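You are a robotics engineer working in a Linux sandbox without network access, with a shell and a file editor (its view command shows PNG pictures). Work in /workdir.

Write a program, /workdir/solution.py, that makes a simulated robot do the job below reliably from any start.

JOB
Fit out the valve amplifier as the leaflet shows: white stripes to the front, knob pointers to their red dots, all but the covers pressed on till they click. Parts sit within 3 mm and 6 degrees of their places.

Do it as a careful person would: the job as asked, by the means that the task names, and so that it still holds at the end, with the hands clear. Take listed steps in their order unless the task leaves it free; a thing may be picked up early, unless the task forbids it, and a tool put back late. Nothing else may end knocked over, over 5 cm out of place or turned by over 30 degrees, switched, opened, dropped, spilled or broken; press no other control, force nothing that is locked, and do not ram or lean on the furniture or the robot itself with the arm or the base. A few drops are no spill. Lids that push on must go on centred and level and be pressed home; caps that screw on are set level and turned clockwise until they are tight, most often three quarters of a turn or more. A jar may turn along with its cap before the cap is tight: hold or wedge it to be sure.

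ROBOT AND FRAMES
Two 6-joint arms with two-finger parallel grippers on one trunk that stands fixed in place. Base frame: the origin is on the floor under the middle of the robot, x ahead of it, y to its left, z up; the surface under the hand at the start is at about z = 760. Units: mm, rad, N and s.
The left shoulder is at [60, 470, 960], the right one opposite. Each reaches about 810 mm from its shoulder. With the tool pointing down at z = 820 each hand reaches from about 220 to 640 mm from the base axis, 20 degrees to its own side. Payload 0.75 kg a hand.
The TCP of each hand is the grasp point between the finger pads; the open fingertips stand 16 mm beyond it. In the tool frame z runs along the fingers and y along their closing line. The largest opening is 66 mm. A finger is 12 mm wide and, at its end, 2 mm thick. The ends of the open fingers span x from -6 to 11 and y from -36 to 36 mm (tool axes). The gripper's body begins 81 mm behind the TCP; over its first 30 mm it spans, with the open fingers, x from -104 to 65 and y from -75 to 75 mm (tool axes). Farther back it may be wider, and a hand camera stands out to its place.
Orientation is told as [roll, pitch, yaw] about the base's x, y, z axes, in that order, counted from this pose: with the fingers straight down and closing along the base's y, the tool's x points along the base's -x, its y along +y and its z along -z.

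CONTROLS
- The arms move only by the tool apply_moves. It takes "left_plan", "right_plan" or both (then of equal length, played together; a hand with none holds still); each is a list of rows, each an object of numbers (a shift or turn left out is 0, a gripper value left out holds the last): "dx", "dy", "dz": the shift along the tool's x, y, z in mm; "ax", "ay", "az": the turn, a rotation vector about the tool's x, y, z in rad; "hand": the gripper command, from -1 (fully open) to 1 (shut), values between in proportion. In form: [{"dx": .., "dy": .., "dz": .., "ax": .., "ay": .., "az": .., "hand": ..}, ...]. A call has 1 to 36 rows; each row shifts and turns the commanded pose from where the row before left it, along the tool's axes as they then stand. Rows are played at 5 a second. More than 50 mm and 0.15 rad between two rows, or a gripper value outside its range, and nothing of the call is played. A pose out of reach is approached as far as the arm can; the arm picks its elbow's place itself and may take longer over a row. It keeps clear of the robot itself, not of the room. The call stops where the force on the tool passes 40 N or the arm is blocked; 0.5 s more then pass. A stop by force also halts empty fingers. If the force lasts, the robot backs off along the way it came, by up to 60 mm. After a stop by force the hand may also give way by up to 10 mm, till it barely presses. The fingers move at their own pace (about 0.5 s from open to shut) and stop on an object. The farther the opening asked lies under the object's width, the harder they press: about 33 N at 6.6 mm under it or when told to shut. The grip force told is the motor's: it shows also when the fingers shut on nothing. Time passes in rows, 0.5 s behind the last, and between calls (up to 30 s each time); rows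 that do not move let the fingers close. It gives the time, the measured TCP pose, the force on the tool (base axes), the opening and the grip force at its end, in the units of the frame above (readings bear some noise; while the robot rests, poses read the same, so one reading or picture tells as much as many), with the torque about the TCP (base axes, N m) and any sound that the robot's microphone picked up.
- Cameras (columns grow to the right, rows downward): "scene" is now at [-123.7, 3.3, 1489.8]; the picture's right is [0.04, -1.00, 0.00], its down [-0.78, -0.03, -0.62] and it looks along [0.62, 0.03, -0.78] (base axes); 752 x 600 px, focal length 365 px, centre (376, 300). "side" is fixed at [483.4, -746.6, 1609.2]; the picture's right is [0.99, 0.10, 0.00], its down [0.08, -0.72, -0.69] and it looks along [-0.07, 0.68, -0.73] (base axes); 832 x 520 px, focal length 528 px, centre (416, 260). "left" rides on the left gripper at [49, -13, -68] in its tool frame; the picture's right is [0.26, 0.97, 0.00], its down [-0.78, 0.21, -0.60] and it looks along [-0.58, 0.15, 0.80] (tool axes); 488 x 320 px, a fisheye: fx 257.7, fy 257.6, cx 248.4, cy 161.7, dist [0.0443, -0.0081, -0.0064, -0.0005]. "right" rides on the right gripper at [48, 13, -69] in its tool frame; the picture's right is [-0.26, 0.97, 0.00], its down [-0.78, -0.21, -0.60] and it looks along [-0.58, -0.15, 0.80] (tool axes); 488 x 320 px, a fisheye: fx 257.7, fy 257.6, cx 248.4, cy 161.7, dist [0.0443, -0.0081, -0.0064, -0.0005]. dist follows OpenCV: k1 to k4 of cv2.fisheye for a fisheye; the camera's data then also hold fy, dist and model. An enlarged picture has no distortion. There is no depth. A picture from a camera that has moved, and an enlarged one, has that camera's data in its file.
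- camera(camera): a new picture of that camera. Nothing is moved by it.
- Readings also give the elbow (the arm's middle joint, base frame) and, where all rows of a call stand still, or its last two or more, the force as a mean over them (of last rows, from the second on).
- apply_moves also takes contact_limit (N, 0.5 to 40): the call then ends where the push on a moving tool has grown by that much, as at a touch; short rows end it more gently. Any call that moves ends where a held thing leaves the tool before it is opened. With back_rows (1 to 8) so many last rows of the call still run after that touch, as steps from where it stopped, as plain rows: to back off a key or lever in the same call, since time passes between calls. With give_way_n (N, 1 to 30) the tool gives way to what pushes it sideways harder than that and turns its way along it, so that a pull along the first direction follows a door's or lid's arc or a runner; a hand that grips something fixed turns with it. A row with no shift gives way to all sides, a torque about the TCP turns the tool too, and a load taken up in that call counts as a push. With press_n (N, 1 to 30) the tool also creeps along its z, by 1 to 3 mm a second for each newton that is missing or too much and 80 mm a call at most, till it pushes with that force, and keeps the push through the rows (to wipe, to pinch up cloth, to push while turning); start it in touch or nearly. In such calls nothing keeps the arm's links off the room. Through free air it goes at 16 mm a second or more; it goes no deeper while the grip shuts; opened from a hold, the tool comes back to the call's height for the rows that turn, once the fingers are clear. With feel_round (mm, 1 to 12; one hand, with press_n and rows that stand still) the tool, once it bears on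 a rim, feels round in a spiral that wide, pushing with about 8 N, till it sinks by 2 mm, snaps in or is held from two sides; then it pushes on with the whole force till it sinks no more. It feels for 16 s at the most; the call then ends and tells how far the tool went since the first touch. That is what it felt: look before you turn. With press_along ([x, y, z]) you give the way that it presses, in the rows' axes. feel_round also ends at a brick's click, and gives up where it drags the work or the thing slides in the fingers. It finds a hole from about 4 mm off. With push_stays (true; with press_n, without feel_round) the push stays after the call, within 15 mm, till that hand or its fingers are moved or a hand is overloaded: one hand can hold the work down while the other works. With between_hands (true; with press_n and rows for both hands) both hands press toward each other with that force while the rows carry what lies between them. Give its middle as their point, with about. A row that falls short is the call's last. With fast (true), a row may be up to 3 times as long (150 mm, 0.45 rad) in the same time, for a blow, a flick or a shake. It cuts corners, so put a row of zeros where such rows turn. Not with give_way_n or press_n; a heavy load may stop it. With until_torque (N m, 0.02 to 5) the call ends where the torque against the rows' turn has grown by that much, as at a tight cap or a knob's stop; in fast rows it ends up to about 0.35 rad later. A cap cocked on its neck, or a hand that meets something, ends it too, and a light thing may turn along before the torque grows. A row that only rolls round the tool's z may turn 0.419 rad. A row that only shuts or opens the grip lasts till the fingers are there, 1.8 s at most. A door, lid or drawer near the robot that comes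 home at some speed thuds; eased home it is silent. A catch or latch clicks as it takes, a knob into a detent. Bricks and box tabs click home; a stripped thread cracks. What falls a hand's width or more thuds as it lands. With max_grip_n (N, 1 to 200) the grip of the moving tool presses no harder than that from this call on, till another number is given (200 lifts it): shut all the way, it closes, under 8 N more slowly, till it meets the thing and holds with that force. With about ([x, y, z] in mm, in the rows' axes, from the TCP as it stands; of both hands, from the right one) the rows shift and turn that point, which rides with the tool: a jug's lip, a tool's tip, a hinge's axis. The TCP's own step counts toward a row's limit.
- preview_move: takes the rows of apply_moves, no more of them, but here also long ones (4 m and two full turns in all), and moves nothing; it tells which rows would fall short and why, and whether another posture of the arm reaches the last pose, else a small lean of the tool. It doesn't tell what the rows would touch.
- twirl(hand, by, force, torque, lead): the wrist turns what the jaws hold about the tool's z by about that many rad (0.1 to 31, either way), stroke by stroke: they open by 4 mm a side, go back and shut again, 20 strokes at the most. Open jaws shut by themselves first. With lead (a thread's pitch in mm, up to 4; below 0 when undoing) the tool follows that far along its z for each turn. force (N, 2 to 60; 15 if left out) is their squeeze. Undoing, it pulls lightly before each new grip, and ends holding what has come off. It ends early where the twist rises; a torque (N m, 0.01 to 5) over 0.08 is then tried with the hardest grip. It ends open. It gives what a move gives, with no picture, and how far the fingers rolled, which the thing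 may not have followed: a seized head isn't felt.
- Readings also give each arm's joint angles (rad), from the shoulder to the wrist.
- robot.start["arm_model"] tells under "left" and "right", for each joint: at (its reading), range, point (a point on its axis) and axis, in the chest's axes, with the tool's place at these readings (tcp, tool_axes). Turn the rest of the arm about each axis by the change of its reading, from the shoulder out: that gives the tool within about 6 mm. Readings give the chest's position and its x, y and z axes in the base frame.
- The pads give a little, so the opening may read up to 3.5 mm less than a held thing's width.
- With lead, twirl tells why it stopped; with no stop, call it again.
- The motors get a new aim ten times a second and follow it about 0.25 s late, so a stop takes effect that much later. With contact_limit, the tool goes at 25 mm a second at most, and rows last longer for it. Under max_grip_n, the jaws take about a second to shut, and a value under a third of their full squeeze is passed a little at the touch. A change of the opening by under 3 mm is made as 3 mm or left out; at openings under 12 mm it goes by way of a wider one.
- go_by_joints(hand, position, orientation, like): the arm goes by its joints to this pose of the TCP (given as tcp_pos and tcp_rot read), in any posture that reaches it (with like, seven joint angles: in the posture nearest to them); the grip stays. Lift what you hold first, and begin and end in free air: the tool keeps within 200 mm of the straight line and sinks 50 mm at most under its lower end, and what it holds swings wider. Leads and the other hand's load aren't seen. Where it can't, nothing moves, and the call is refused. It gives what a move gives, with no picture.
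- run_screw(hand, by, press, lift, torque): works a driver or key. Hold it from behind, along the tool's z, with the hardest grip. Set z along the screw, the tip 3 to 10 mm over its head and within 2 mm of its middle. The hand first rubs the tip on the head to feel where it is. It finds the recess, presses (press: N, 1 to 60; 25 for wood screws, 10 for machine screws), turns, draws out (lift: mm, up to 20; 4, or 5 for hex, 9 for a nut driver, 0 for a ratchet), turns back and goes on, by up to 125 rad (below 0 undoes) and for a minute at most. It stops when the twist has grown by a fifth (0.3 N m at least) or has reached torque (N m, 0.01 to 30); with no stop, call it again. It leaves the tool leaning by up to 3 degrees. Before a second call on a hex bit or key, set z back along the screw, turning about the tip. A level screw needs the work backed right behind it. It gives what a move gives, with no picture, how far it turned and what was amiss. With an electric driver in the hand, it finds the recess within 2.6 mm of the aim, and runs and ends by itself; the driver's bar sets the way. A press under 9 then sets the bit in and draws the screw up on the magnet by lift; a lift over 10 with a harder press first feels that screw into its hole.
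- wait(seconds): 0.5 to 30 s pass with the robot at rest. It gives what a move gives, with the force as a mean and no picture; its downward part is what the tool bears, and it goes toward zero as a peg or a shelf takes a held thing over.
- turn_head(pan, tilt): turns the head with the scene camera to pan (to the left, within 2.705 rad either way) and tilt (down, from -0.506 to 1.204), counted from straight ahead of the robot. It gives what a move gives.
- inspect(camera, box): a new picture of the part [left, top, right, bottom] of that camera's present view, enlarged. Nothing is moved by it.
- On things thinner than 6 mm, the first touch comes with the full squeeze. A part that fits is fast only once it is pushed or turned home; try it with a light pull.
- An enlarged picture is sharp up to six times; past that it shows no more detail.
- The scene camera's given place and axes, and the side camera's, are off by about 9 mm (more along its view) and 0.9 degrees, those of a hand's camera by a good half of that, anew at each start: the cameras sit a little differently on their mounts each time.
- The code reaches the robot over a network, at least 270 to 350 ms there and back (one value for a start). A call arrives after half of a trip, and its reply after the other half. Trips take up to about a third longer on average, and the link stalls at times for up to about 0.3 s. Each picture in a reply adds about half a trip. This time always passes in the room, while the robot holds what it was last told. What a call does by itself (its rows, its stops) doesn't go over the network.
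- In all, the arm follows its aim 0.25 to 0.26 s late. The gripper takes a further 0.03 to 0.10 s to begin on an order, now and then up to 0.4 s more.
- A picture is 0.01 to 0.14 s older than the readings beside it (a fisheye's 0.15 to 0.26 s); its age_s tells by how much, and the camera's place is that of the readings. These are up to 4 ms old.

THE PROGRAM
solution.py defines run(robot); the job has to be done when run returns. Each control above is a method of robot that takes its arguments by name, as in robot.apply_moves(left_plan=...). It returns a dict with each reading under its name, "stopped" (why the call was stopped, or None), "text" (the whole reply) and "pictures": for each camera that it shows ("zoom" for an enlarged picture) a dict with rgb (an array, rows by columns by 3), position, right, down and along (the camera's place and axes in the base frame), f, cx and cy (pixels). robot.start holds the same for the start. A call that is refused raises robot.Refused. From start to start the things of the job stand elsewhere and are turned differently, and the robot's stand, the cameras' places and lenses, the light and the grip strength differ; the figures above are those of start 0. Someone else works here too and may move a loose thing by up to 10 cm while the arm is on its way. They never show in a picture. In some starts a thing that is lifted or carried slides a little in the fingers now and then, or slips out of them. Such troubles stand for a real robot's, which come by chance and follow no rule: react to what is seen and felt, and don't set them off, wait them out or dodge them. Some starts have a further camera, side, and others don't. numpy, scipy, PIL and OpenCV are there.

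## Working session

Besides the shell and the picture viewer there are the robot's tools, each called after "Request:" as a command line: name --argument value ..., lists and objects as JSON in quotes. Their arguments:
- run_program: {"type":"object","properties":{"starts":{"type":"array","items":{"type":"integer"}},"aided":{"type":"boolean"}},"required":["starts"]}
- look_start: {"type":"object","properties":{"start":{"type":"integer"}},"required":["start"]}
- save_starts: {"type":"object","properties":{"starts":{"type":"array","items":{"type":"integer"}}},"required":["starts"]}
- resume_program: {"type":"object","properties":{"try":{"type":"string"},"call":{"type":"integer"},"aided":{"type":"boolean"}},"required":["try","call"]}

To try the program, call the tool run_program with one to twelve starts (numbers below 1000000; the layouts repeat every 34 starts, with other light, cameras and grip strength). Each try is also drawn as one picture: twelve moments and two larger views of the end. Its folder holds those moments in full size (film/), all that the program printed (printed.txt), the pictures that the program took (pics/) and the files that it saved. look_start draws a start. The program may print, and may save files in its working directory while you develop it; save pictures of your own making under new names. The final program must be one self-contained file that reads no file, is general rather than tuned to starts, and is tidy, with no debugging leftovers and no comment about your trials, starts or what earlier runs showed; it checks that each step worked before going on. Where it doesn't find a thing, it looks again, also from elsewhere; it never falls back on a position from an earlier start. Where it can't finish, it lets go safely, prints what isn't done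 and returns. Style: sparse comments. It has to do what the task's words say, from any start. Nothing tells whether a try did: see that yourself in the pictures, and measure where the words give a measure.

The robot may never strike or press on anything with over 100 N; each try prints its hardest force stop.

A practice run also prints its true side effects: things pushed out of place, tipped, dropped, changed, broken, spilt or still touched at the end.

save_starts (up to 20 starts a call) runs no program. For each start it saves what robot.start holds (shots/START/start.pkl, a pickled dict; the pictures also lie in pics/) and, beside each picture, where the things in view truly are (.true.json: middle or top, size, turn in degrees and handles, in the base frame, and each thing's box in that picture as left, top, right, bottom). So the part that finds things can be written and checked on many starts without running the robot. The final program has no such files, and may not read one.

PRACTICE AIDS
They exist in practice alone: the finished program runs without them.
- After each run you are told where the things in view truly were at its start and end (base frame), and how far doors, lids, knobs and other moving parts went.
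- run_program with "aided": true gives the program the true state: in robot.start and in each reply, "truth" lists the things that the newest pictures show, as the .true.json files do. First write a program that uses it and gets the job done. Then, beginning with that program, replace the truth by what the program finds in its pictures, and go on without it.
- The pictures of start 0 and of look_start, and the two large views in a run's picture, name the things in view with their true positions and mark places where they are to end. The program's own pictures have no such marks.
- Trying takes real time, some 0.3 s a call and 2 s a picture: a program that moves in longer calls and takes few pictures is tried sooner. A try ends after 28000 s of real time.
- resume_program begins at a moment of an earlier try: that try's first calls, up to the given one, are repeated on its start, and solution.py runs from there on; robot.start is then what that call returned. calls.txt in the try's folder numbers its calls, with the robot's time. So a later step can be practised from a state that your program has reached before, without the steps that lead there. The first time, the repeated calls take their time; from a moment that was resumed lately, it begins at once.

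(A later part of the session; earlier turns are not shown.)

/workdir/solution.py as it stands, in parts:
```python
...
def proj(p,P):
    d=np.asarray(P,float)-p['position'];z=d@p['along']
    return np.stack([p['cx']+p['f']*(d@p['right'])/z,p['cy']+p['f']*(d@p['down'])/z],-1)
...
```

```bash
mkdir -p /workdir/src && cd /workdir && cat > src/a_base.py <<'E'
"""Fits out the valve amplifier.

Poses are 4x4 matrices in the amplifier's frame: the origin lies on the table under the
middle of the chassis, x points to its back, y to its left and z up. Units are mm and rad.
"""
import cv2
import numpy as np
from scipy import ndimage
from scipy.optimize import least_squares
from scipy.spatial.transform import Rotation

PI = np.pi
X, Y, Z = np.eye(3)


# ---------------------------------------------------------------- geometry

def norm(v):
    return np.sqrt((v * v).sum(-1))


def unit(v):
    return v / (norm(v)[..., None] + 1e-12)


def wrap(angle):
    return (angle + PI) % (2 * PI) - PI


def shift(x=0.0, y=0.0, z=0.0):
    p = np.stack(np.broadcast_arrays(x, y, z), -1)
    T = np.zeros(p.shape[:-1] + (4, 4)) + np.eye(4)
    T[..., :3, 3] = p
    return T


def turn(axis, angle):
    i, j = (axis + 1) % 3, (axis + 2) % 3
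    T = np.zeros(np.shape(angle) + (4, 4)) + np.eye(4)
    T[..., i, i] = T[..., j, j] = np.cos(angle)
    T[..., j, i] = np.sin(angle)
    T[..., i, j] = -T[..., j, i]
    return T


def frame(R, p):
    T = shift(*p)
    T[:3, :3] = R
    return T


def inverse(T):
    out = np.zeros_like(T)
    out[..., :3, :3] = np.swapaxes(T[..., :3, :3], -1, -2)
    out[..., :3, 3:] = -out[..., :3, :3] @ T[..., :3, 3:]
    out[..., 3, 3] = 1
    return out


def apply(T, points):
    if T.ndim == 2:
        return np.asarray(points) @ T[:3, :3].T + T[:3, 3]
    return points @ np.swapaxes(T[..., :3, :3], -1, -2) + T[..., None, :3, 3]


def nudge(x):
    """A small motion, given as three shifts (mm) and three turns (hundredths of a rad)."""
    return frame(Rotation.from_rotvec(np.asarray(x[3:6]) / 100).as_matrix(), x[:3])


def nudge_of(T):
    return np.r_[T[:3, 3], Rotation.from_matrix(T[:3, :3]).as_rotvec() * 100]


def plane_grid(centre, half, step):
    nx, ny = (int(round(h / step)) for h in np.broadcast_to(half, 2))
    x, y = np.meshgrid(np.arange(-nx, nx + 1), np.arange(-ny, ny + 1), indexing="ij")
    return np.stack([x, y, 0 * x], -1) * step + centre


def circle(angles):
    return np.stack([np.cos(angles), np.sin(angles), 0 * angles], -1)


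# ---------------------------------------------------------------- cameras

class View:
    """One picture with the pose of its camera."""

    def __init__(self, picture):
        self.rgb = picture["rgb"].astype(np.float32)
        self.green = np.ascontiguousarray(self.rgb[..., 1])
        u, _, v = np.linalg.svd(np.column_stack([picture[k] for k in ("right", "down", "along")]))
        self.told = frame(u @ v, picture["position"])
        self.pose = self.told
        self.focal = np.array([picture["f"], picture.get("fy", picture["f"])])
        self.centre = np.array([picture["cx"], picture["cy"]]) - 0.5
        self.dist = picture.get("dist")
        self.size = np.array(self.rgb.shape[1::-1])

    def stretch(self, angle):
        return np.polyval([*self.dist[::-1], 1], np.minimum(angle, 1.4) ** 2)

    def pixel(self, local):
        if self.dist is None:
            return local[..., :2] / np.maximum(local[..., 2:], 1e-3) * self.focal + self.centre
        radius = norm(local[..., :2]) + 1e-9
        angle = np.arctan2(radius, local[..., 2])
        return local[..., :2] * (angle * self.stretch(angle) / radius)[..., None] * self.focal + self.centre

    def project(self, points):
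        return self.pixel(apply(inverse(self.pose), points))

    def inside(self, uv, border=2):
        return ((uv > border) & (uv < self.size - 1 - border)).all(-1)

    def sample(self, image, points):
        return lookup(image, self.project(points), cv2.INTER_CUBIC)


def lookup(image, uv, method=cv2.INTER_LINEAR):
    flat = np.clip(uv, -9, 9999).astype(np.float32).reshape(-1, 2)
    block = np.pad(flat, ((0, -len(flat) % 256), (0, 0))).reshape(-1, 256, 2)
    values = cv2.remap(image, block, None, method)
    return values.reshape(-1, *image.shape[2:])[:len(flat)].reshape(uv.shape[:-1] + image.shape[2:])


# ---------------------------------------------------------------- the chassis

DECK_Z = 45.0
SOCKET_Z = 58.0
MAT_Z = 8.0
SOCKETS = np.array([[x, y, SOCKET_Z] for x, ys in ((67, (47, 0, -47)), (0, (93, 31, -31, -93)),
                                                   (-64, (53, -53))) for y in ys])
PIN_HOLES = 8.73 * circle(PI / 8 + np.arange(8) * PI / 4)
RED_DOTS = np.array([[-46.5, y, DECK_Z - 0.1] for y in (108, 0, -108)])


def socket_candidates(view, centre, half):
    step = 0.7
    grid = plane_grid(0, 10.6, step)
    holes = np.clip((norm(grid[:, :, None] - PIN_HOLES).min(2) - 1.5) / 1.5 + 0.5, 0, 1)
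    template = holes * (0.35 + 0.65 * np.clip((norm(grid) - 4.2) / 1.5 + 0.5, 0, 1))
    area = plane_grid(centre, half, step)
    score = cv2.matchTemplate(view.sample(view.green, area), template.astype(np.float32),
                              cv2.TM_CCOEFF_NORMED)
    i, j = np.nonzero((score == ndimage.maximum_filter(score, 21)) & (score > 0.5))
    best = np.argsort(-score[i, j])[:25]
    return area[i[best] + len(grid) // 2, j[best] + len(grid) // 2]


def match_sockets(found, slack):
    """Pairs sockets with found spots by the best similarity transform."""
    spots, model = found[:, :2] @ [1, 1j], SOCKETS[:, :2] @ [1, 1j]
    pairs = np.argwhere(abs(model[:, None] - spots) < slack)
    best, result = 2.2, None
    for i, a in pairs:
        for j, b in pairs[pairs[:, 0] > i]:
            scale = (spots[a] - spots[b]) / (model[i] - model[j])
            if abs(abs(scale) - 1) > 0.2 or abs(np.angle(scale)) > 0.6:
                continue
            gap = abs((model[:, None] - model[i]) * scale + spots[a] - spots)
            score = np.clip(1 - gap.min(1) / 12, 0, 1).sum() - abs(model[i] - spots[a]) / slack / 2
            if score > best:
                near = gap.min(1) < 9
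                best, result = score, (SOCKETS[near], found[gap.argmin(1)[near]])
    return result


def find_dot(view, point, radius, search):
    step = 0.25
    template = np.clip((norm(plane_grid(0, radius + 1.1, step)) - radius) / 0.9 + 0.5, 0, 1)
    patch = view.sample(view.green, plane_grid(point, radius + 1.1 + search, step))
    score = cv2.matchTemplate(patch, template.astype(np.float32), cv2.TM_CCOEFF_NORMED)
    i, j = np.unravel_index(score.argmax(), score.shape)
    last = len(score) - 1
    if score[i, j] < 0.8 or not (0 < i < last and 0 < j < last):
        return None
    fine = [(a - c) / 2 / min(a - 2 * b + c, -1e-9) for a, b, c in (score[i - 1:i + 2, j], score[i, j - 1:j + 2])]
    return view.project(point + step * np.array([i + fine[0] - last / 2, j + fine[1] - last / 2, 0]))


def resect(view, points, pixels):
    start = view.pose

    def misfit(x):
        return np.r_[(view.pixel(apply(inverse(start @ nudge(x)), points)) - pixels).ravel(), 0.01 * x]

    fit = least_squares(misfit, np.zeros(6), loss="soft_l1", f_scale=0.5)
    view.pose = start @ nudge(fit.x)
    return np.median(abs(fit.fun))


def locate_camera(view):
    """Corrects view.pose from the marks on the chassis; returns the marks and their pixels."""
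    match = match_sockets(socket_candidates(view, SOCKET_Z * Z, (130, 160)), 45)
    if match is None:
        return None
    resect(view, match[0], view.project(match[1]))
    for search in (2, 1):
        marks = []
        for socket in SOCKETS:
            holes = [(p, uv) for p in socket + PIN_HOLES if (uv := find_dot(view, p, 1.5, search)) is not None]
            marks += holes if len(holes) >= 6 else []
        marks += [(p, uv) for p in RED_DOTS if (uv := find_dot(view, p, 2.3, 2)) is not None]
        if len(marks) < 22:
            return None
        points, pixels = map(np.array, zip(*marks))
        error = resect(view, points, pixels)
    return (points, pixels) if error < 0.4 else None


E
cat > src/b_arm.py <<'E'
# ---------------------------------------------------------------- the arms

UPPER_ARM = shift(59.55, 0, 300)
FOREARM = 300.0
WRIST_TO_TCP = 199.7
JOINT_LOW = np.array([-2.9, -1.6, 0.5, -2.9, 0.25, -2.95])
JOINT_HIGH = np.array([2.9, 1.17, 2.75, 2.9, 2.1, 2.95])
TOOL_DOWN = np.diag([-1.0, 1, -1])
FULL_OPENING = 66.0


class Arm:
    """Kinematics of one arm. Joint angles are those that the motors read."""

    def __init__(self, name, start):
        self.name = name
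        self.side = 1 if name == "left" else -1
        chest = frame(np.array(start["chest axes"]).T, start["chest position"])
        self.shoulder = chest @ shift(*start["arm_model"][name]["point"][1])
        self.base = self.shoulder
        self.offsets = np.zeros(6)
        self.read(start)
        self.lens = View(start["pictures"][name])
        self.mount = inverse(self.told) @ self.lens.told
        self.aim = self.q
        self.heading = np.zeros(6)
        self.part = self.hold = None

    def read(self, reply):
        R = Rotation.from_euler("xyz", reply[self.name + "_tcp_rot"]).as_matrix() @ TOOL_DOWN
        self.told = frame(R, reply[self.name + "_tcp_pos"])
        self.q = self.solve(inverse(self.shoulder) @ self.told)
        self.width = reply[self.name + "_width"]
        self.force = np.array(reply[self.name + "_contact_force"])

    def links(self, q):
        """The frames of the six joints and of the tool, from the shoulder."""
        s = -self.side
        waist = turn(2, s * q[..., 0])
        upper = waist @ turn(1, q[..., 1])
        elbow = upper @ UPPER_ARM @ turn(1, q[..., 2])
        forearm = elbow @ shift(z=FOREARM) @ turn(2, s * q[..., 3])
        wrist = forearm @ turn(1, q[..., 4])
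        roll = wrist @ turn(2, s * q[..., 5])
        return waist, upper, elbow, forearm, wrist, roll, roll @ shift(z=WRIST_TO_TCP)

    def solve(self, T):
        s = -self.side
        wrist = T[..., :3, 3] - WRIST_TO_TCP * T[..., :3, 2]
        upper, crank = norm(UPPER_ARM[:3, 3]), np.arctan2(UPPER_ARM[0, 3], UPPER_ARM[2, 3])
        waist = np.arctan2(wrist[..., 1], wrist[..., 0])
        bend = np.arccos(np.clip((norm(wrist) ** 2 - upper ** 2 - FOREARM ** 2) / (2 * upper * FOREARM), -1, 1))
        lean = (np.arctan2(norm(wrist[..., :2]), wrist[..., 2])
                - np.arctan2(FOREARM * np.sin(bend), upper + FOREARM * np.cos(bend)))
        M = turn(1, -lean - bend) @ turn(2, -waist) @ T
        return np.stack([s * waist, lean - crank, bend + crank, s * np.arctan2(M[..., 1, 2], M[..., 0, 2]),
                         np.arccos(np.clip(M[..., 2, 2], -1, 1)), s * np.arctan2(M[..., 2, 1], -M[..., 2, 0])], -1)

    def pose_at(self, q):
        return self.base @ self.links(q + self.offsets)[-1]

    def joints_for(self, pose):
        return self.solve(inverse(self.base) @ pose) - self.offsets

    @property
    def pose(self):
        return self.pose_at(self.q)

    def lag(self, q, heading):
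        """How far sag and friction leave the joints from their aim when they last moved this way."""
        links = self.links(q)
        load = (2.5 + 5.5) * norm(links[2][:2, 3]) + 7.5 * norm(links[3][:2, 3]) + 4 * norm(links[6][:2, 3])
        rising = np.array([-2, -5.5 + 0.00135 * load, -0.5, -2, -2.5, -2])
        falling = np.array([2, 13 + 0.00475 * load, 10.5, 1.2, 4, 2])
        return (rising + falling + heading * (rising - falling)) / 2000

    def rows(self, aims):
        """Turns joint aims into rows of apply_moves."""
        rows = []
        for aim in aims:
            step = nudge_of(inverse(self.links(self.aim)[-1]) @ self.links(aim)[-1]) / [1, 1, 1, 100, 100, 100]
            if norm(step[:3]) > 49 or norm(step[3:]) > 0.147:
                rows += self.rows([(self.aim + aim) / 2, aim])
            else:
                rows.append(dict(zip(("dx", "dy", "dz", "ax", "ay", "az"), map(float, step))))
                self.aim = aim
        return rows

    def aims_along(self, path):
        aims, last = [], self.q
        for q in path:
            self.heading = np.clip(self.heading + (q - last) / 0.001, -1, 1)
            aims.append(q - self.lag(q, self.heading))
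            last = q
        return aims


def joint_margin(q):
    return np.minimum(q - JOINT_LOW, JOINT_HIGH - q).min(-1)


def calibrate(arm, sightings, base, mount):
    """Fits the arm's base, joint offsets and camera mount to its sightings of the chassis."""
    spread = np.r_[15, 15, 3, 1, 1, 4, [5] * 5, 5, 5, 6, 1, 1, 1]
    joints = np.array([s[0] for s in sightings])

    def adopt(x):
        arm.base = base @ nudge(x[:6])
        arm.offsets = np.r_[0, x[6:11]] / 100
        arm.mount = mount @ nudge(x[11:])

    def misfit(x):
        adopt(x)
        cameras = inverse(arm.pose_at(joints) @ arm.mount)
        errors = [(view.pixel(apply(camera, points)) - pixels).ravel() * 7 / np.sqrt(len(points))
                  for camera, (_, view, points, pixels) in zip(cameras, sightings)]
        return np.concatenate(errors + [x / spread])

    fit = least_squares(misfit, np.zeros(len(spread)), loss="soft_l1")
    adopt(fit.x)
    return np.sqrt(2 * fit.cost / len(sightings))


E
cat > dev/rig0.py <<'E'
import pickle,time
PARK=np.array([-0.1,-0.45,1.9,0,1.55,0])
class Rig:
    def __init__(s,robot):
        s.robot=robot;s.arms=[Arm(n,robot.start) for n in('left','right')];s.left,s.right=s.arms
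        s.log=[];s.f=open('notes.txt','w');s.reply=robot.start
    def say(s,*a): print(f"[{s.reply['t']}]",*[np.round(x,2) if isinstance(x,(np.ndarray,float)) else x for x in a],file=s.f,flush=True)
    def take(s,r):
        s.reply=r
        for a in s.arms:a.read(r)
        if r['stopped']:s.say('STOPPED',r['stopped'])
        ex=[l for l in r['text'].split('\n') if not l.startswith(('t:','left_','right_','chest','head','left joints','right joints'))]
        if ex:s.say('TEXT',ex)
        return r
    def sync(s,a,q=None):
        if q is not None:a.aim=a.aims_along([q])[0]
        T=a.shoulder@a.links(a.aim)[-1]
        s.take(s.robot.go_by_joints(hand=a.name,position=T[:3,3].tolist(),orientation=Rotation.from_matrix(T[:3,:3]@TOOL_DOWN).as_euler('xyz').tolist(),like=np.insert(a.aim,2,0).tolist()))
    def play(s,a,rows,**kw):
        for i in range(0,len(rows),36):
            r=s.take(s.robot.apply_moves(**{a.name+'_plan':rows[i:i+36]},**kw))
        return r
    def goq(s,a,q):
        d=nudge_of(inverse(a.pose)@a.pose_at(q));n=int(max(norm(d[:3])/35,norm(d[3:])/13,abs(q-a.q).max()/.13))+1
        return s.play(a,a.rows(a.aims_along(np.linspace(a.q,q,n+1)[1:])))
    def line(s,a,T,step=10,**kw):
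        P=a.pose;d=nudge_of(inverse(P)@T);n=int(max(norm(d[:3])/step,norm(d[3:])/10))+1
        return s.play(a,a.rows(a.aims_along([a.joints_for(P@nudge(d*(i+1)/n)) for i in range(n)])),**kw)
    def grip(s,a,w,**kw):
        return s.play(a,[dict(hand=float(1-2*w/66))],**kw)
    def look(s,cam,at=None,size=None,tag=''):
        a=dict(left=s.left,right=s.right).get(cam)
        if at is None:r=s.robot.camera(camera=cam);v=View(r['pictures'][cam])
        else:
            L=a.lens if a else s.lens[cam]
            if a:L.pose=a.pose@a.mount
            uv=L.project(at);h=size/2/norm(at-L.pose[:3,3])*L.focal[0]*(np.ones(2) if a else L.size/L.size[1])
            box=np.r_[np.maximum(uv-h,0),np.minimum(uv+h,L.size)]
            r=s.robot.inspect(camera=cam,box=[int(b) for b in box]);v=View(r['pictures']['zoom'])
        v.pose=a.pose@a.mount if a else (s.lens[cam].pose if hasattr(s,'lens') else v.told)
        s.log.append(dict(cam=cam,tag=tag,pic=list(r['pictures'].values())[0],pose=v.pose,tools=[b.pose for b in s.arms],widths=[b.width for b in s.arms],truth=r.get('truth')))
        return v
    def setup(s,hands=('left','right')):
        for a in s.arms:s.sync(a,PARK)
        s.take(s.robot.turn_head(pan=0.0,tilt=0.9))
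        L=s.look('scene');s.lens=dict(scene=L,side=View(s.robot.start['pictures']['side']))
        v=s.look('scene',np.array([430,30,800.]),450)
        m=match_sockets(socket_candidates(v,np.array([430,30,760+SOCKET_Z]),(200,280)),1000)
        a,b=m[0][:,:2]@[1,1j],m[1][:,:2]@[1,1j];k=np.vdot(a-a.mean(),b-b.mean());k/=abs(k);o=b.mean()-k*a.mean()
        s.W=W=inverse(shift(o.real,o.imag,760)@turn(2,np.angle(k)));s.say('chassis',o,np.angle(k))
        for c in s.lens:
            s.lens[c].pose=W@s.lens[c].told
            v=s.look(c,SOCKET_Z*Z,220,'chassis');ok=locate_camera(v);s.lens[c].pose=s.log[-1]['pose']=v.pose;s.say(c,ok and len(ok[0]),nudge_of(inverse(W@v.told)@v.pose))
        for a in s.arms:
            a.base=W@a.shoulder
            if a.name not in hands:continue
            base,mount=a.base,a.mount;S=[]
            rad=np.arctan2(-base[1,3],-base[0,3])
            for az,tilt,spin,dist in((0,.15,0,200),(.6,.45,-.3,150),(.2,.5,-1.5,150),(-.3,.75,-2.6,170),(-.6,.6,-.6,130),(-.7,.3,.4,130),(-.1,.5,1.5,130),(0,.6,0,200)):
                R=turn(2,rad+az*a.side)@turn(1,PI-tilt)@turn(2,spin*a.side)
                best=None
                for tl in np.arange(0,.7,.05):
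                    R=turn(2,rad)@turn(1,-tl)@turn(2,az*a.side)@turn(1,PI-tilt)@turn(2,spin*a.side)
                    d=(R@a.mount)[:3,:3]@unit(np.array([0,-.25,1]))
                    T=shift(*(SOCKET_Z*Z-d*max(dist,110/max(-d[2],.3))))@R;q=a.joints_for(T)
                    if joint_margin(q)>0:best=q;break
                if best is None:s.say('skip',az,tilt,spin);continue
                s.goq(a,best);v=s.look(a.name,tag='cal');P=v.pose;m=locate_camera(v)
                s.say(a.name,tl,a.q,m and len(m[0]),nudge_of(inverse(P)@v.pose))
                if m:S.append((a.q,v,*m));e=calibrate(a,S,base,mount)
            s.say('cal',e,nudge_of(inverse(base)@a.base),a.offsets*100,nudge_of(inverse(mount)@a.mount))
            s.goq(a,PARK)
    def save(s):
        pickle.dump(dict(log=s.log,W=s.W,arms=[(a.base,a.offsets,a.mount) for a in s.arms],truth=s.robot.start.get('truth')),open('log.pkl','wb'))
np.set_printoptions(suppress=True,linewidth=200)
E
cat > dev/e3.py <<'E'
def run(robot):
    s=Rig(robot)
    try:
        s.setup()
        for y in(270,-270):
            s.look('scene',np.array([0,y,30.]),330,'survey');s.look('side',np.array([0,y,30.]),330,'survey')
        for a in s.arms:
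            c=np.array([0,280*a.side,20.]);rad=np.arctan2(*(c-a.base[:3,3])[1::-1])
            for az,spin,h in((0,0,230),(0,1.3,200),(0,-1.3,200)):
                R=turn(2,rad)@turn(1,PI+.15*(spin==0))@turn(2,spin)
                d=(R@a.mount)[:3,:3]@unit(np.array([0,-.3,1]));T=shift(*(c-d*h))@R;q=a.joints_for(T)
                while joint_margin(q)<0:
                    T=shift(*(-10*circle(rad)))@T;q=a.joints_for(T)
                s.goq(a,q);s.look(a.name,c,330,'survey')
            s.goq(a,PARK)
        if abs(robot.start['left_tcp_pos'][0]-350.1)<.5 and abs(robot.start['left_tcp_pos'][1]-228.9)<.5:
            for a in s.arms:
              for w in(66,30) if a is s.right else (0,):
                s.grip(a,w)
                for tilt in(1.35,.5):
                    for spin in np.linspace(-2.4,2.4,7)*(1 if tilt>1 else -1):
                        T=shift(20,-80,330)@turn(2,-1.57*a.side)@turn(1,PI-tilt);q=a.joints_for(T);q[5]=spin
                        s.goq(a,q)
                        for c in('scene','side'):s.look(c,apply(a.pose,[0,0,-90]),280,'grip'+a.name)
              s.goq(a,PARK)
    finally:s.save()
E
cat src/a_base.py src/b_arm.py dev/rig0.py dev/e3.py > solution.py
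```

```text
(no output)
```

Request:
run_program --starts '[0,4,7]' --aided true

```text
start 0: the program ran to its end; ended at 279 s after 191 calls; force stops 0; side effects: none; picture: runs/008_start0/film.png
truly, at the start (base frame, mm): transformer cover middle [468.0, -145.0, 792.0], turned -88.0 degrees; transformer cover middle [473.0, -255.0, 792.0], turned -88.0 degrees; power valve middle [276.0, 414.0, 811.0], turned -82.0 degrees; power valve middle [379.0, 355.0, 811.0], turned -82.0 degrees; power valve middle [389.0, 284.0, 811.0], turned -82.0 degrees; power valve middle [473.0, 368.0, 811.0], turned -82.0 degrees; driver valve middle [295.0, 271.0, 799.0], turned -82.0 degrees; driver valve middle [370.0, 427.0, 799.0], turned -82.0 degrees; rectifier valve middle [483.0, 297.0, 817.0], turned -82.0 degrees; capacitor middle [251.0, 337.0, 783.0], turned -51.0 degrees; capacitor middle [320.0, 346.0, 783.0], turned 100.0 degrees; valve shield middle [362.0, -170.0, 786.0], turned -157.0 degrees; valve shield middle [373.0, -318.0, 786.0], turned 60.0 degrees; amplifier knob middle [296.0, -140.0, 776.0], turned -107.0 degrees; amplifier knob middle [286.0, -208.0, 776.0], turned -88.0 degrees; amplifier knob middle [289.0, -278.0, 776.0], turned -88.0 degrees
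truly, at the end (base frame, mm): transformer cover middle [468.0, -145.0, 792.0], turned -88.0 degrees; transformer cover middle [473.0, -255.0, 792.0], turned -88.0 degrees; power valve middle [276.0, 414.0, 811.0], turned -82.0 degrees; power valve middle [379.0, 355.0, 811.0], turned -82.0 degrees; power valve middle [389.0, 284.0, 811.0], turned -82.0 degrees; power valve middle [473.0, 368.0, 811.0], turned -82.0 degrees; driver valve middle [295.0, 271.0, 799.0], turned -82.0 degrees; driver valve middle [370.0, 427.0, 799.0], turned -82.0 degrees; rectifier valve middle [483.0, 297.0, 817.0], turned -82.0 degrees; capacitor middle [251.0, 337.0, 783.0], turned -51.0 degrees; capacitor middle [320.0, 346.0, 783.0], turned 100.0 degrees; valve shield middle [362.0, -170.0, 786.0], turned -157.0 degrees; valve shield middle [373.0, -318.0, 786.0], turned 60.0 degrees; amplifier knob middle [296.0, -140.0, 776.0], turned -107.0 degrees; amplifier knob middle [286.0, -208.0, 776.0], turned -88.0 degrees; amplifier knob middle [289.0, -278.0, 776.0], turned -88.0 degrees

start 4: the program ran to its end; ended at 113 s after 59 calls; force stops 0; side effects: none; picture: runs/008_start4/film.png
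truly, at the start (base frame, mm): transformer cover middle [531.0, -219.0, 792.0], turned -31.0 degrees; transformer cover middle [520.0, -315.0, 792.0], turned -90.0 degrees; power valve middle [335.0, 388.0, 811.0], turned -90.0 degrees; power valve middle [439.0, 300.0, 813.0], turned 72.0 degrees; power valve middle [430.0, 244.0, 811.0], turned -90.0 degrees; power valve middle [525.0, 316.0, 811.0], turned -90.0 degrees; driver valve middle [335.0, 244.0, 799.0], turned -90.0 degrees; driver valve middle [430.0, 388.0, 799.0], turned -90.0 degrees; rectifier valve middle [525.0, 244.0, 817.0], turned -90.0 degrees; capacitor middle [379.0, 311.0, 783.0], turned -110.0 degrees; capacitor middle [486.0, 401.0, 783.0], turned 20.0 degrees; valve shield middle [432.0, -146.0, 787.0], turned 80.0 degrees; valve shield middle [434.0, -260.0, 786.0], turned -62.0 degrees; amplifier knob middle [335.0, -190.0, 776.0], turned -90.0 degrees; amplifier knob middle [335.0, -260.0, 776.0], turned -90.0 degrees; amplifier knob middle [351.0, -342.0, 776.0], turned 44.0 degrees
truly, at the end (base frame, mm): transformer cover middle [531.0, -219.0, 792.0], turned -31.0 degrees; transformer cover middle [520.0, -315.0, 792.0], turned -90.0 degrees; power valve middle [335.0, 388.0, 811.0], turned -90.0 degrees; power valve middle [439.0, 300.0, 813.0], turned 72.0 degrees; power valve middle [430.0, 244.0, 811.0], turned -90.0 degrees; power valve middle [525.0, 316.0, 811.0], turned -90.0 degrees; driver valve middle [335.0, 244.0, 799.0], turned -90.0 degrees; driver valve middle [430.0, 388.0, 799.0], turned -90.0 degrees; rectifier valve middle [525.0, 244.0, 817.0], turned -90.0 degrees; capacitor middle [379.0, 311.0, 783.0], turned -110.0 degrees; capacitor middle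 [486.0, 401.0, 783.0], turned 20.0 degrees; valve shield middle [432.0, -146.0, 787.0], turned 80.0 degrees; valve shield middle [434.0, -260.0, 786.0], turned -62.0 degrees; amplifier knob middle [335.0, -190.0, 776.0], turned -90.0 degrees; amplifier knob middle [335.0, -260.0, 776.0], turned -90.0 degrees; amplifier knob middle [351.0, -342.0, 776.0], turned 44.0 degrees

start 7: the program ran to its end; ended at 111 s after 59 calls; force stops 0; side effects: none; picture: runs/008_start7/film.png
truly, at the start (base frame, mm): transformer cover middle [574.0, -189.0, 792.0], turned -87.0 degrees; transformer cover middle [580.0, -299.0, 792.0], turned -87.0 degrees; power valve middle [393.0, 392.0, 811.0], turned -93.0 degrees; power valve middle [484.0, 315.0, 811.0], turned -93.0 degrees; power valve middle [479.0, 243.0, 811.0], turned -93.0 degrees; power valve middle [578.0, 309.0, 811.0], turned -93.0 degrees; driver valve middle [423.0, 186.0, 775.0], turned -62.0 degrees; driver valve middle [488.0, 387.0, 799.0], turned -93.0 degrees; rectifier valve middle [560.0, 224.0, 817.0], turned 112.0 degrees; capacitor middle [417.0, 298.0, 783.0], turned -7.0 degrees; capacitor middle [536.0, 303.0, 783.0], turned 7.0 degrees; valve shield middle [474.0, -193.0, 786.0], turned -131.0 degrees; valve shield middle [513.0, -348.0, 786.0], turned 156.0 degrees; amplifier knob middle [388.0, -184.0, 776.0], turned -87.0 degrees; amplifier knob middle [402.0, -247.0, 776.0], turned -135.0 degrees; amplifier knob middle [396.0, -323.0, 776.0], turned -87.0 degrees
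truly, at the end (base frame, mm): transformer cover middle [574.0, -189.0, 792.0], turned -87.0 degrees; transformer cover middle [580.0, -299.0, 792.0], turned -87.0 degrees; power valve middle [393.0, 392.0, 811.0], turned -93.0 degrees; power valve middle [484.0, 315.0, 811.0], turned -93.0 degrees; power valve middle [479.0, 243.0, 811.0], turned -93.0 degrees; power valve middle [578.0, 309.0, 811.0], turned -93.0 degrees; driver valve middle [423.0, 186.0, 775.0], turned -62.0 degrees; driver valve middle [488.0, 387.0, 799.0], turned -93.0 degrees; rectifier valve middle [560.0, 224.0, 817.0], turned 112.0 degrees; capacitor middle [417.0, 298.0, 783.0], turned -7.0 degrees; capacitor middle [536.0, 303.0, 783.0], turned 7.0 degrees; valve shield middle [474.0, -193.0, 786.0], turned -131.0 degrees; valve shield middle [513.0, -348.0, 786.0], turned 156.0 degrees; amplifier knob middle [388.0, -184.0, 776.0], turned -87.0 degrees; amplifier knob middle [402.0, -247.0, 776.0], turned -135.0 degrees; amplifier knob middle [396.0, -323.0, 776.0], turned -87.0 degrees
```

```bash
cd /workdir; cat runs/008_start{0,7}/notes.txt; grep -E 'cal|chassis' runs/008_start4/notes.txt
```

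```text
[5.6] chassis (365.81133083649456+84.77363085666909j) 0.01
[5.6] scene 75 [-6.12 11.68  2.06  1.39  0.68 -0.09]
[5.6] side 67 [-8.05 -9.11  9.39 -1.77  0.13 -1.64]
[10.9] left 0.0 [ 0.95  0.03  1.78 -0.01  1.19  0.06] 70 [  0.36  -2.72 -13.41   4.07  -1.57  -6.5 ]
[14.8] left 0.0 [ 1.29  0.19  1.87 -0.54  0.86  1.53] 47 [ 4.27  2.98 -1.28 -0.56 -0.58 -0.47]
[18.1] left 0.0 [ 1.14  0.16  1.87 -0.39  0.66  2.13] 63 [ 0.93  4.12  2.32 -0.2  -1.13 -0.87]
[21.2] left 0.0 [ 0.79 -0.03  2.1   0.61  0.44  1.65] 75 [ 0.27  2.03  0.2   0.01 -0.65 -0.91]
[26.8] left 0.0 [ 0.58 -0.02  2.2   0.69  0.71 -0.84] 47 [ 2.62 -0.13 -0.39  0.5  -0.6   0.09]
[30.1] left 0.0 [ 0.66  0.28  1.69  0.23  1.01 -1.49] 56 [-0.54 -1.06  0.76  0.15 -0.25  0.03]
[32.7] left 0.0 [ 0.71  0.11  1.98  0.21  0.58 -2.  ] 65 [-0.06 -1.86 -0.23 -0.89  0.05  0.05]
[37.4] left 0.0 [ 0.96 -0.24  2.43 -0.11  0.33  0.08] 24 [ 0.71  0.42 -0.59  0.21 -0.14 -0.36]
[37.4] cal 2.65 [-20.41   4.6   -0.37  -0.22   1.17   4.25] [ 0.   -0.96 -0.55  5.15  2.72 -1.58] [ 1.93  7.1   1.88  0.71 -1.23 -0.65]
[44.8] right 0.0 [ 1.1   0.53  1.05 -0.    1.42  0.04] 68 [24.47 -4.99  5.58 -2.99 -2.11 -2.7 ]
[48.3] right 0.0 [ 1.29  0.56  1.25 -0.33  1.08  1.27] 34 [-0.46  1.77  0.6   0.55  0.69  0.72]
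[51.4] right 0.0 [ 1.19  0.53  1.25 -0.17  0.91  1.91] 62 [-1.28 -0.83 -1.28  0.38  0.87  0.68]
[54.3] right 0.0 [0.91 0.34 1.57 0.57 0.62 1.79] 74 [ 0.14  2.75  0.86  0.02 -0.2   0.34]
[59.8] right 0.0 [ 0.78  0.32  1.71  0.69  0.83 -0.67] 26 [-1.19 -0.37  0.03 -0.08  0.27 -0.64]
[63.1] right 0.0 [ 0.82  0.69  1.    0.3   1.31 -1.4 ] 49 [ 1.93 -3.54  0.2  -0.07 -0.21 -0.27]
[65.8] right 0.0 [ 0.86  0.47  1.43  0.24  0.81 -1.91] 57 [ 1.8   0.73  0.33  0.32 -0.71 -0.47]
[70.3] right 0.0 [ 1.04  0.13  1.98  0.05  0.47 -0.04] 26 [ 1.81 -0.08  0.02 -0.07 -0.81  0.01]
[70.3] cal 2.82 [-17.36  10.51   0.23   0.     0.34   1.68] [ 0.   -0.35  0.48 -4.58 -3.31  1.41] [-1.24 -1.95  4.63  1.25  0.32  0.34]
[6.0] chassis (466.3000049804319+29.775655195392385j) -0.0
[6.0] scene 75 [ -1.99  -1.11 -12.11  -0.18   0.28  -0.16]
[6.0] side 67 [-11.44 -11.28   1.22   0.21   0.06   0.05]
[11.9] left 0.0 [ 0.86  0.39  1.29 -0.01  1.32  0.05] 50 [-12.6   -9.65  -8.6   -0.5    6.04   2.58]
[15.4] left 0.0 [ 1.07  0.48  1.39 -0.34  0.99  1.29] 41 [ 0.75  1.53  2.8  -0.71  0.73  0.33]
[18.5] left 0.0 [ 0.97  0.46  1.4  -0.16  0.81  1.91] 55 [-2.99  2.13  0.39  0.18  0.73 -0.12]
[21.6] left 0.0 [0.69 0.27 1.67 0.61 0.55 1.75] 75 [-2.63  1.45  0.26  0.28  1.11 -0.1 ]
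[27.2] left 0.0 [ 0.55  0.23  1.84  0.72  0.75 -0.73] 38 [ 1.67 -0.34 -0.32  0.02 -0.34  0.54]
[30.6] left 0.0 [ 0.59  0.58  1.19  0.31  1.19 -1.44] 50 [-1.61 -3.64 -0.12  0.01 -0.13  0.06]
[33.2] left 0.0 [ 0.63  0.38  1.56  0.26  0.71 -1.94] 56 [-0.32 -1.63 -1.33 -0.5   0.1   0.21]
[37.7] left 0.0 [ 0.83  0.04  2.09  0.05  0.38 -0.03] None [ 0.9  -0.57 -0.39 -0.17 -0.1  -0.51]
[37.7] cal 3.49 [-21.63  -7.04  -0.23  -0.5    0.39   1.1 ] [ 0.    1.11 -0.9  -5.28  2.17  1.74] [-3.26  1.32 -2.95 -0.77  0.18  0.12]
[45.4] right 0.0 [ 0.93  0.6   0.93 -0.01  1.46  0.04] 64 [  9.29  -3.86 -10.11   0.2   -2.87   6.37]
[49.1] right 0.0 [ 1.15  0.65  1.12 -0.39  1.1   1.21] 35 [-2.39 -4.09 -5.08 -0.25  0.66  0.2 ]
[52.3] right 0.0 [ 1.03  0.61  1.13 -0.22  0.94  1.86] 64 [-2.24 -0.82 -0.6   0.04  0.53  0.45]
[55.2] right 0.0 [0.77 0.41 1.47 0.48 0.62 1.81] 74 [ 0.29  2.08 -0.53  0.36  0.26  0.18]
[60.8] right 0.0 [ 0.64  0.37  1.63  0.61  0.82 -0.67] 48 [-2.05  1.54  0.45  0.34  0.89 -0.14]
[64.2] right 0.0 [ 0.68  0.79  0.84  0.23  1.35 -1.4 ] 64 [-1.46 -1.34 -0.73 -0.18  0.34 -0.13]
[67.0] right 0.0 [ 0.72  0.51  1.35  0.17  0.81 -1.93] 70 [ 0.43  0.27 -0.32  0.02 -0.28 -0.42]
[71.6] right 0.0 [ 0.9   0.18  1.92 -0.02  0.45 -0.05] 32 [ 0.23  0.01 -0.28 -0.13 -0.3   0.27]
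[71.6] cal 2.41 [-17.41   5.67  -0.43   0.05   0.87  -0.62] [ 0.   -0.35 -0.9   0.65  0.09  5.64] [-7.3   2.18 -2.83  0.47  0.17  0.46]
[5.9] chassis (408.20017636239453+28.702067623713095j) 0.01
[38.5] cal 3.02 [-30.77   2.43  -1.22  -0.82   0.5    3.47] [ 0.   -0.1  -0.73  6.25  0.12  1.91] [ 1.3  -4.69  8.03  0.31 -0.51 -0.52]
[73.0] cal 4.29 [-26.58   6.7   -3.23   0.35   0.85   1.97] [  0.    -0.28  -0.78  -7.66  -0.8  -11.06] [ 0.55 -3.54  3.54  0.78  1.16  0.34]
```

```bash
cd /workdir; cat > dev/lib.py <<'E'
import glob,pickle,sys,os
for f in sorted(glob.glob('/workdir/src/*.py')): exec(compile(open(f).read(),f,'exec'))
np.set_printoptions(precision=2,suppress=True,linewidth=200)
def load(run):
    D=pickle.load(open(f'/workdir/runs/{run}/log.pkl','rb'))
    for e in D['log']:e['v']=View(e['pic']);e['v'].pose=e['pose']
    return D
def sheet(ims,n,name,w=None):
    if w:ims=[cv2.resize(i,(w,int(w*i.shape[0]/i.shape[1])),interpolation=cv2.INTER_AREA) for i in ims]
    H=max(i.shape[0] for i in ims);W=max(i.shape[1] for i in ims)
    ims=[np.pad(i,((0,H-i.shape[0]),(0,W-i.shape[1]),(0,0))) for i in ims];ims+=[ims[0]*0]*(-len(ims)%n)
    cv2.imwrite('/workdir/v/'+name,np.vstack([np.hstack(ims[i:i+n]) for i in range(0,len(ims),n)])[:,:,::-1].clip(0,255).astype('u1'))
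E
cat > /tmp/a.py <<'E'
exec(open('dev/lib.py').read())
D=load('008_start0')
G=[e for e in D['log'] if e['tag']=='gripright']
sheet([G[i]['v'].rgb for i in(0,2,6,8,10,12)],3,'g1.png',520)
E
python3 /tmp/a.py
```

```text
(no output)
```

View /workdir/v/g1.png

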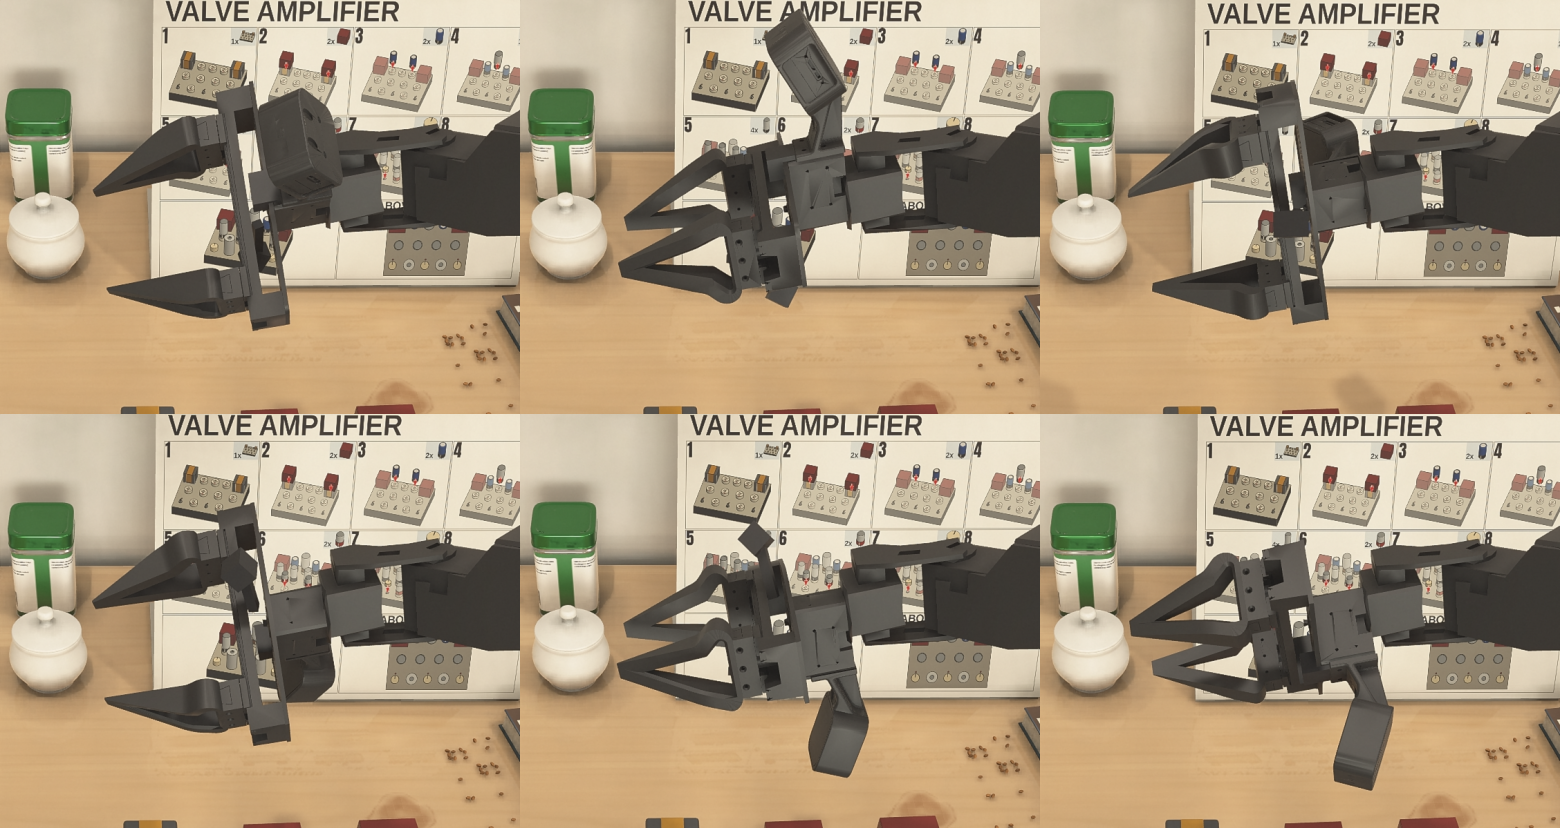

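```bash
cd /workdir; cat > /tmp/a.py <<'E'
exec(open('dev/lib.py').read())
D=load('008_start0')
xs,ys,zs=np.arange(-130,80,1.),np.arange(-90,90,1.),np.arange(-190,25,1.)
out=[]
for tag,k,w in(('gripright',1,66),('gripright',1,30)):
    G=[e for e in D['log'] if e['tag']==tag and abs(e['widths'][k]-w)<5];print(len(G),G[0]['widths'])
    P=np.stack(np.meshgrid(xs,ys,zs,indexing='ij'),-1).reshape(-1,3).astype('f4');cnt=np.zeros(len(P),'i1')
    for e in G:
        v=e['v'];bg=((v.rgb.max(2)>135)|(v.rgb.max(2)-v.rgb.min(2)>35)).astype('f4')
        v.pose=inverse(e['tools'][k])@v.pose
        for i in range(0,len(P),1000000):cnt[i:i+1000000]+=lookup(bg,v.project(P[i:i+1000000]))>.5
        P=P[cnt<2];cnt=cnt[cnt<2]
    V=np.zeros((len(xs),len(ys),len(zs)),bool);I=(P-[xs[0],ys[0],zs[0]]).astype(int);V[tuple(I.T)]=1
    for ax,a in((1,xs),(0,ys)):
        im=np.repeat((255-np.clip(V.sum(ax).T*3+60*V.any(ax).T,0,255))[...,None],3,2).astype('u1');im=cv2.resize(im,None,fx=3,fy=3,interpolation=0)
        for t in range(-180,100,20):
            cv2.line(im,(int(3*(t-a[0])),0),(int(3*(t-a[0])),999),(255,150,150));cv2.putText(im,str(t),(int(3*(t-a[0])),10),0,.35,(255,0,0))
            cv2.line(im,(0,int(3*(t-zs[0]))),(999,int(3*(t-zs[0]))),(255,150,150));cv2.putText(im,str(t),(0,int(3*(t-zs[0]))),0,.35,(255,0,0))
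        if w==66:out.append(im)
    for z in [17,16,15,14,12,8,4,0]+list(range(-10,-160,-10)):
        Q=P[(P[:,2]==z)&(P[:,0]>-40)&(P[:,0]<36)]
        print(z,*[(R[:,:2].min(0),R[:,:2].max(0)) for R in(Q[Q[:,1]>0],Q[Q[:,1]<0]) if len(R)]) if w==66 or z%30==0 else 0
    if w==66:out.append(cv2.resize(np.repeat(np.vstack([np.hstack([255-200*V[80:,:,int(z-zs[0])] for z in r]) for r in((-10,-30),(-50,-65),(-75,-85))])[...,None],3,2).astype('u1'),None,fx=1.6,fy=1.6))
sheet(out,3,'g2.png')
E
python3 /tmp/a.py | sed 's/array//g; s/, dtype=float32//g'
```

```text
28 [0.0, 65.9]
17
16 (([ 0., 34.]), ([ 7., 35.])) (([ -1., -35.]), ([  7., -34.]))
15 (([-1., 34.]), ([ 8., 36.])) (([ -1., -36.]), ([  7., -33.]))
14 (([-1., 33.]), ([ 8., 36.])) (([ -2., -37.]), ([  8., -33.]))
12 (([-3., 33.]), ([ 9., 37.])) (([ -3., -37.]), ([  8., -32.]))
8 (([-5., 33.]), ([10., 39.])) (([ -5., -39.]), ([  9., -32.]))
4 (([-6., 33.]), ([11., 41.])) (([ -7., -42.]), ([ 10., -33.]))
0 (([-8., 33.]), ([12., 43.])) (([ -8., -45.]), ([ 11., -33.]))
-10 (([-12.,  34.]), ([14., 48.])) (([-13., -48.]), ([ 14., -34.]))
-20 (([-17.,  35.]), ([17., 52.])) (([-17., -52.]), ([ 16., -35.]))
-30 (([-21.,  36.]), ([21., 56.])) (([-22., -56.]), ([ 19., -34.]))
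-40 (([-24.,  36.]), ([25., 59.])) (([-24., -59.]), ([ 25., -35.]))
-50 (([-27.,  37.]), ([28., 62.])) (([-27., -60.]), ([ 28., -36.]))
-60 (([-28.,  15.]), ([26., 66.])) (([-28., -66.]), ([ 28., -32.]))
-70 (([-26.,  11.]), ([25., 74.])) (([-32., -71.]), ([23., -2.]))
-80 (([-39.,   1.]), ([35., 76.])) (([-39., -75.]), ([28., -1.]))
-90 (([-39.,   1.]), ([31., 76.])) (([-39., -75.]), ([30., -1.]))
-100 (([-39.,   1.]), ([17., 37.])) (([-39., -51.]), ([21., -1.]))
-110 (([-39.,   1.]), ([15., 31.])) (([-39., -31.]), ([16., -1.]))
-120 (([-39.,   1.]), ([15., 27.])) (([-39., -30.]), ([19., -1.]))
-130 (([-39.,   1.]), ([19., 21.])) (([-39., -24.]), ([19., -1.]))
-140 (([-25.,   1.]), ([22., 26.])) (([-28., -26.]), ([18., -1.]))
-150 (([-27.,   1.]), ([23., 30.])) (([-28., -26.]), ([22., -1.]))
28 [0.0, 30.0]
0 (([-8., 14.]), ([12., 24.])) (([ -8., -25.]), ([ 12., -14.]))
-30 (([-21.,  15.]), ([20., 38.])) (([-20., -38.]), ([ 19., -13.]))
-60 (([-25.,   9.]), ([27., 50.])) (([-26., -49.]), ([ 29., -10.]))
-90 (([-39.,   1.]), ([35., 76.])) (([-39., -75.]), ([30., -1.]))
-120 (([-39.,   1.]), ([15., 27.])) (([-39., -25.]), ([18., -1.]))
-150 (([-26.,   1.]), ([26., 26.])) (([-28., -27.]), ([21., -1.]))
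```

View /workdir/v/g2.png

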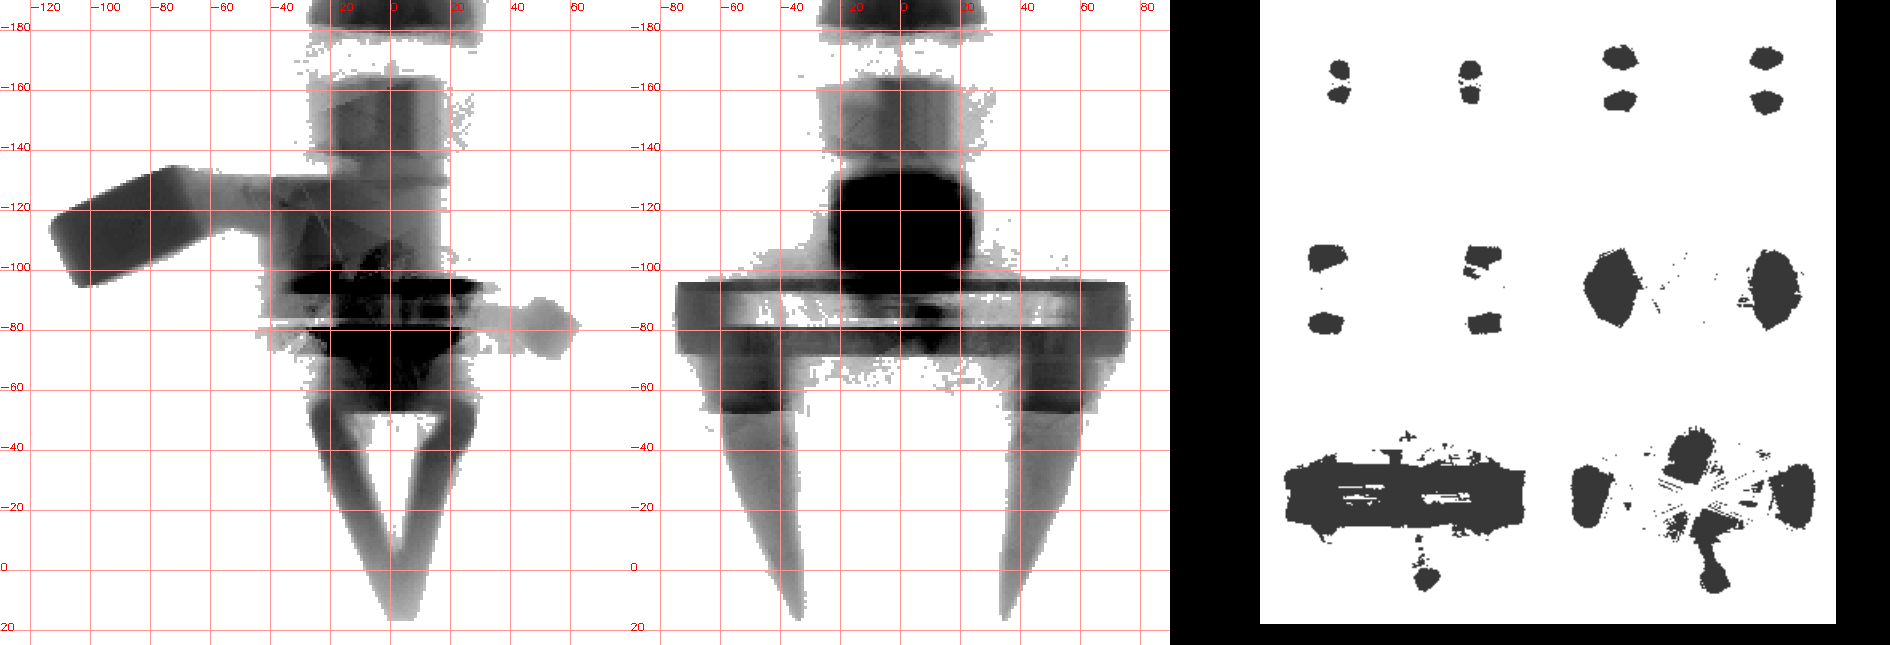

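```bash
cd /workdir
cat > /tmp/a.py <<'E'
exec(open('dev/lib.py').read())
ims=[]
for s in(4,7):
    D=load(f'008_start{s}')
    G=[e for e in D['log'] if e['tag']=='survey']
    ims+=[G[0]['v'].rgb[:,76:676],G[4]['v'].rgb,G[5 if s==7 else 7]['v'].rgb]
sheet(ims,3,'g3.png',520)
E
python3 /tmp/a.py
```

```text
(no output)
```

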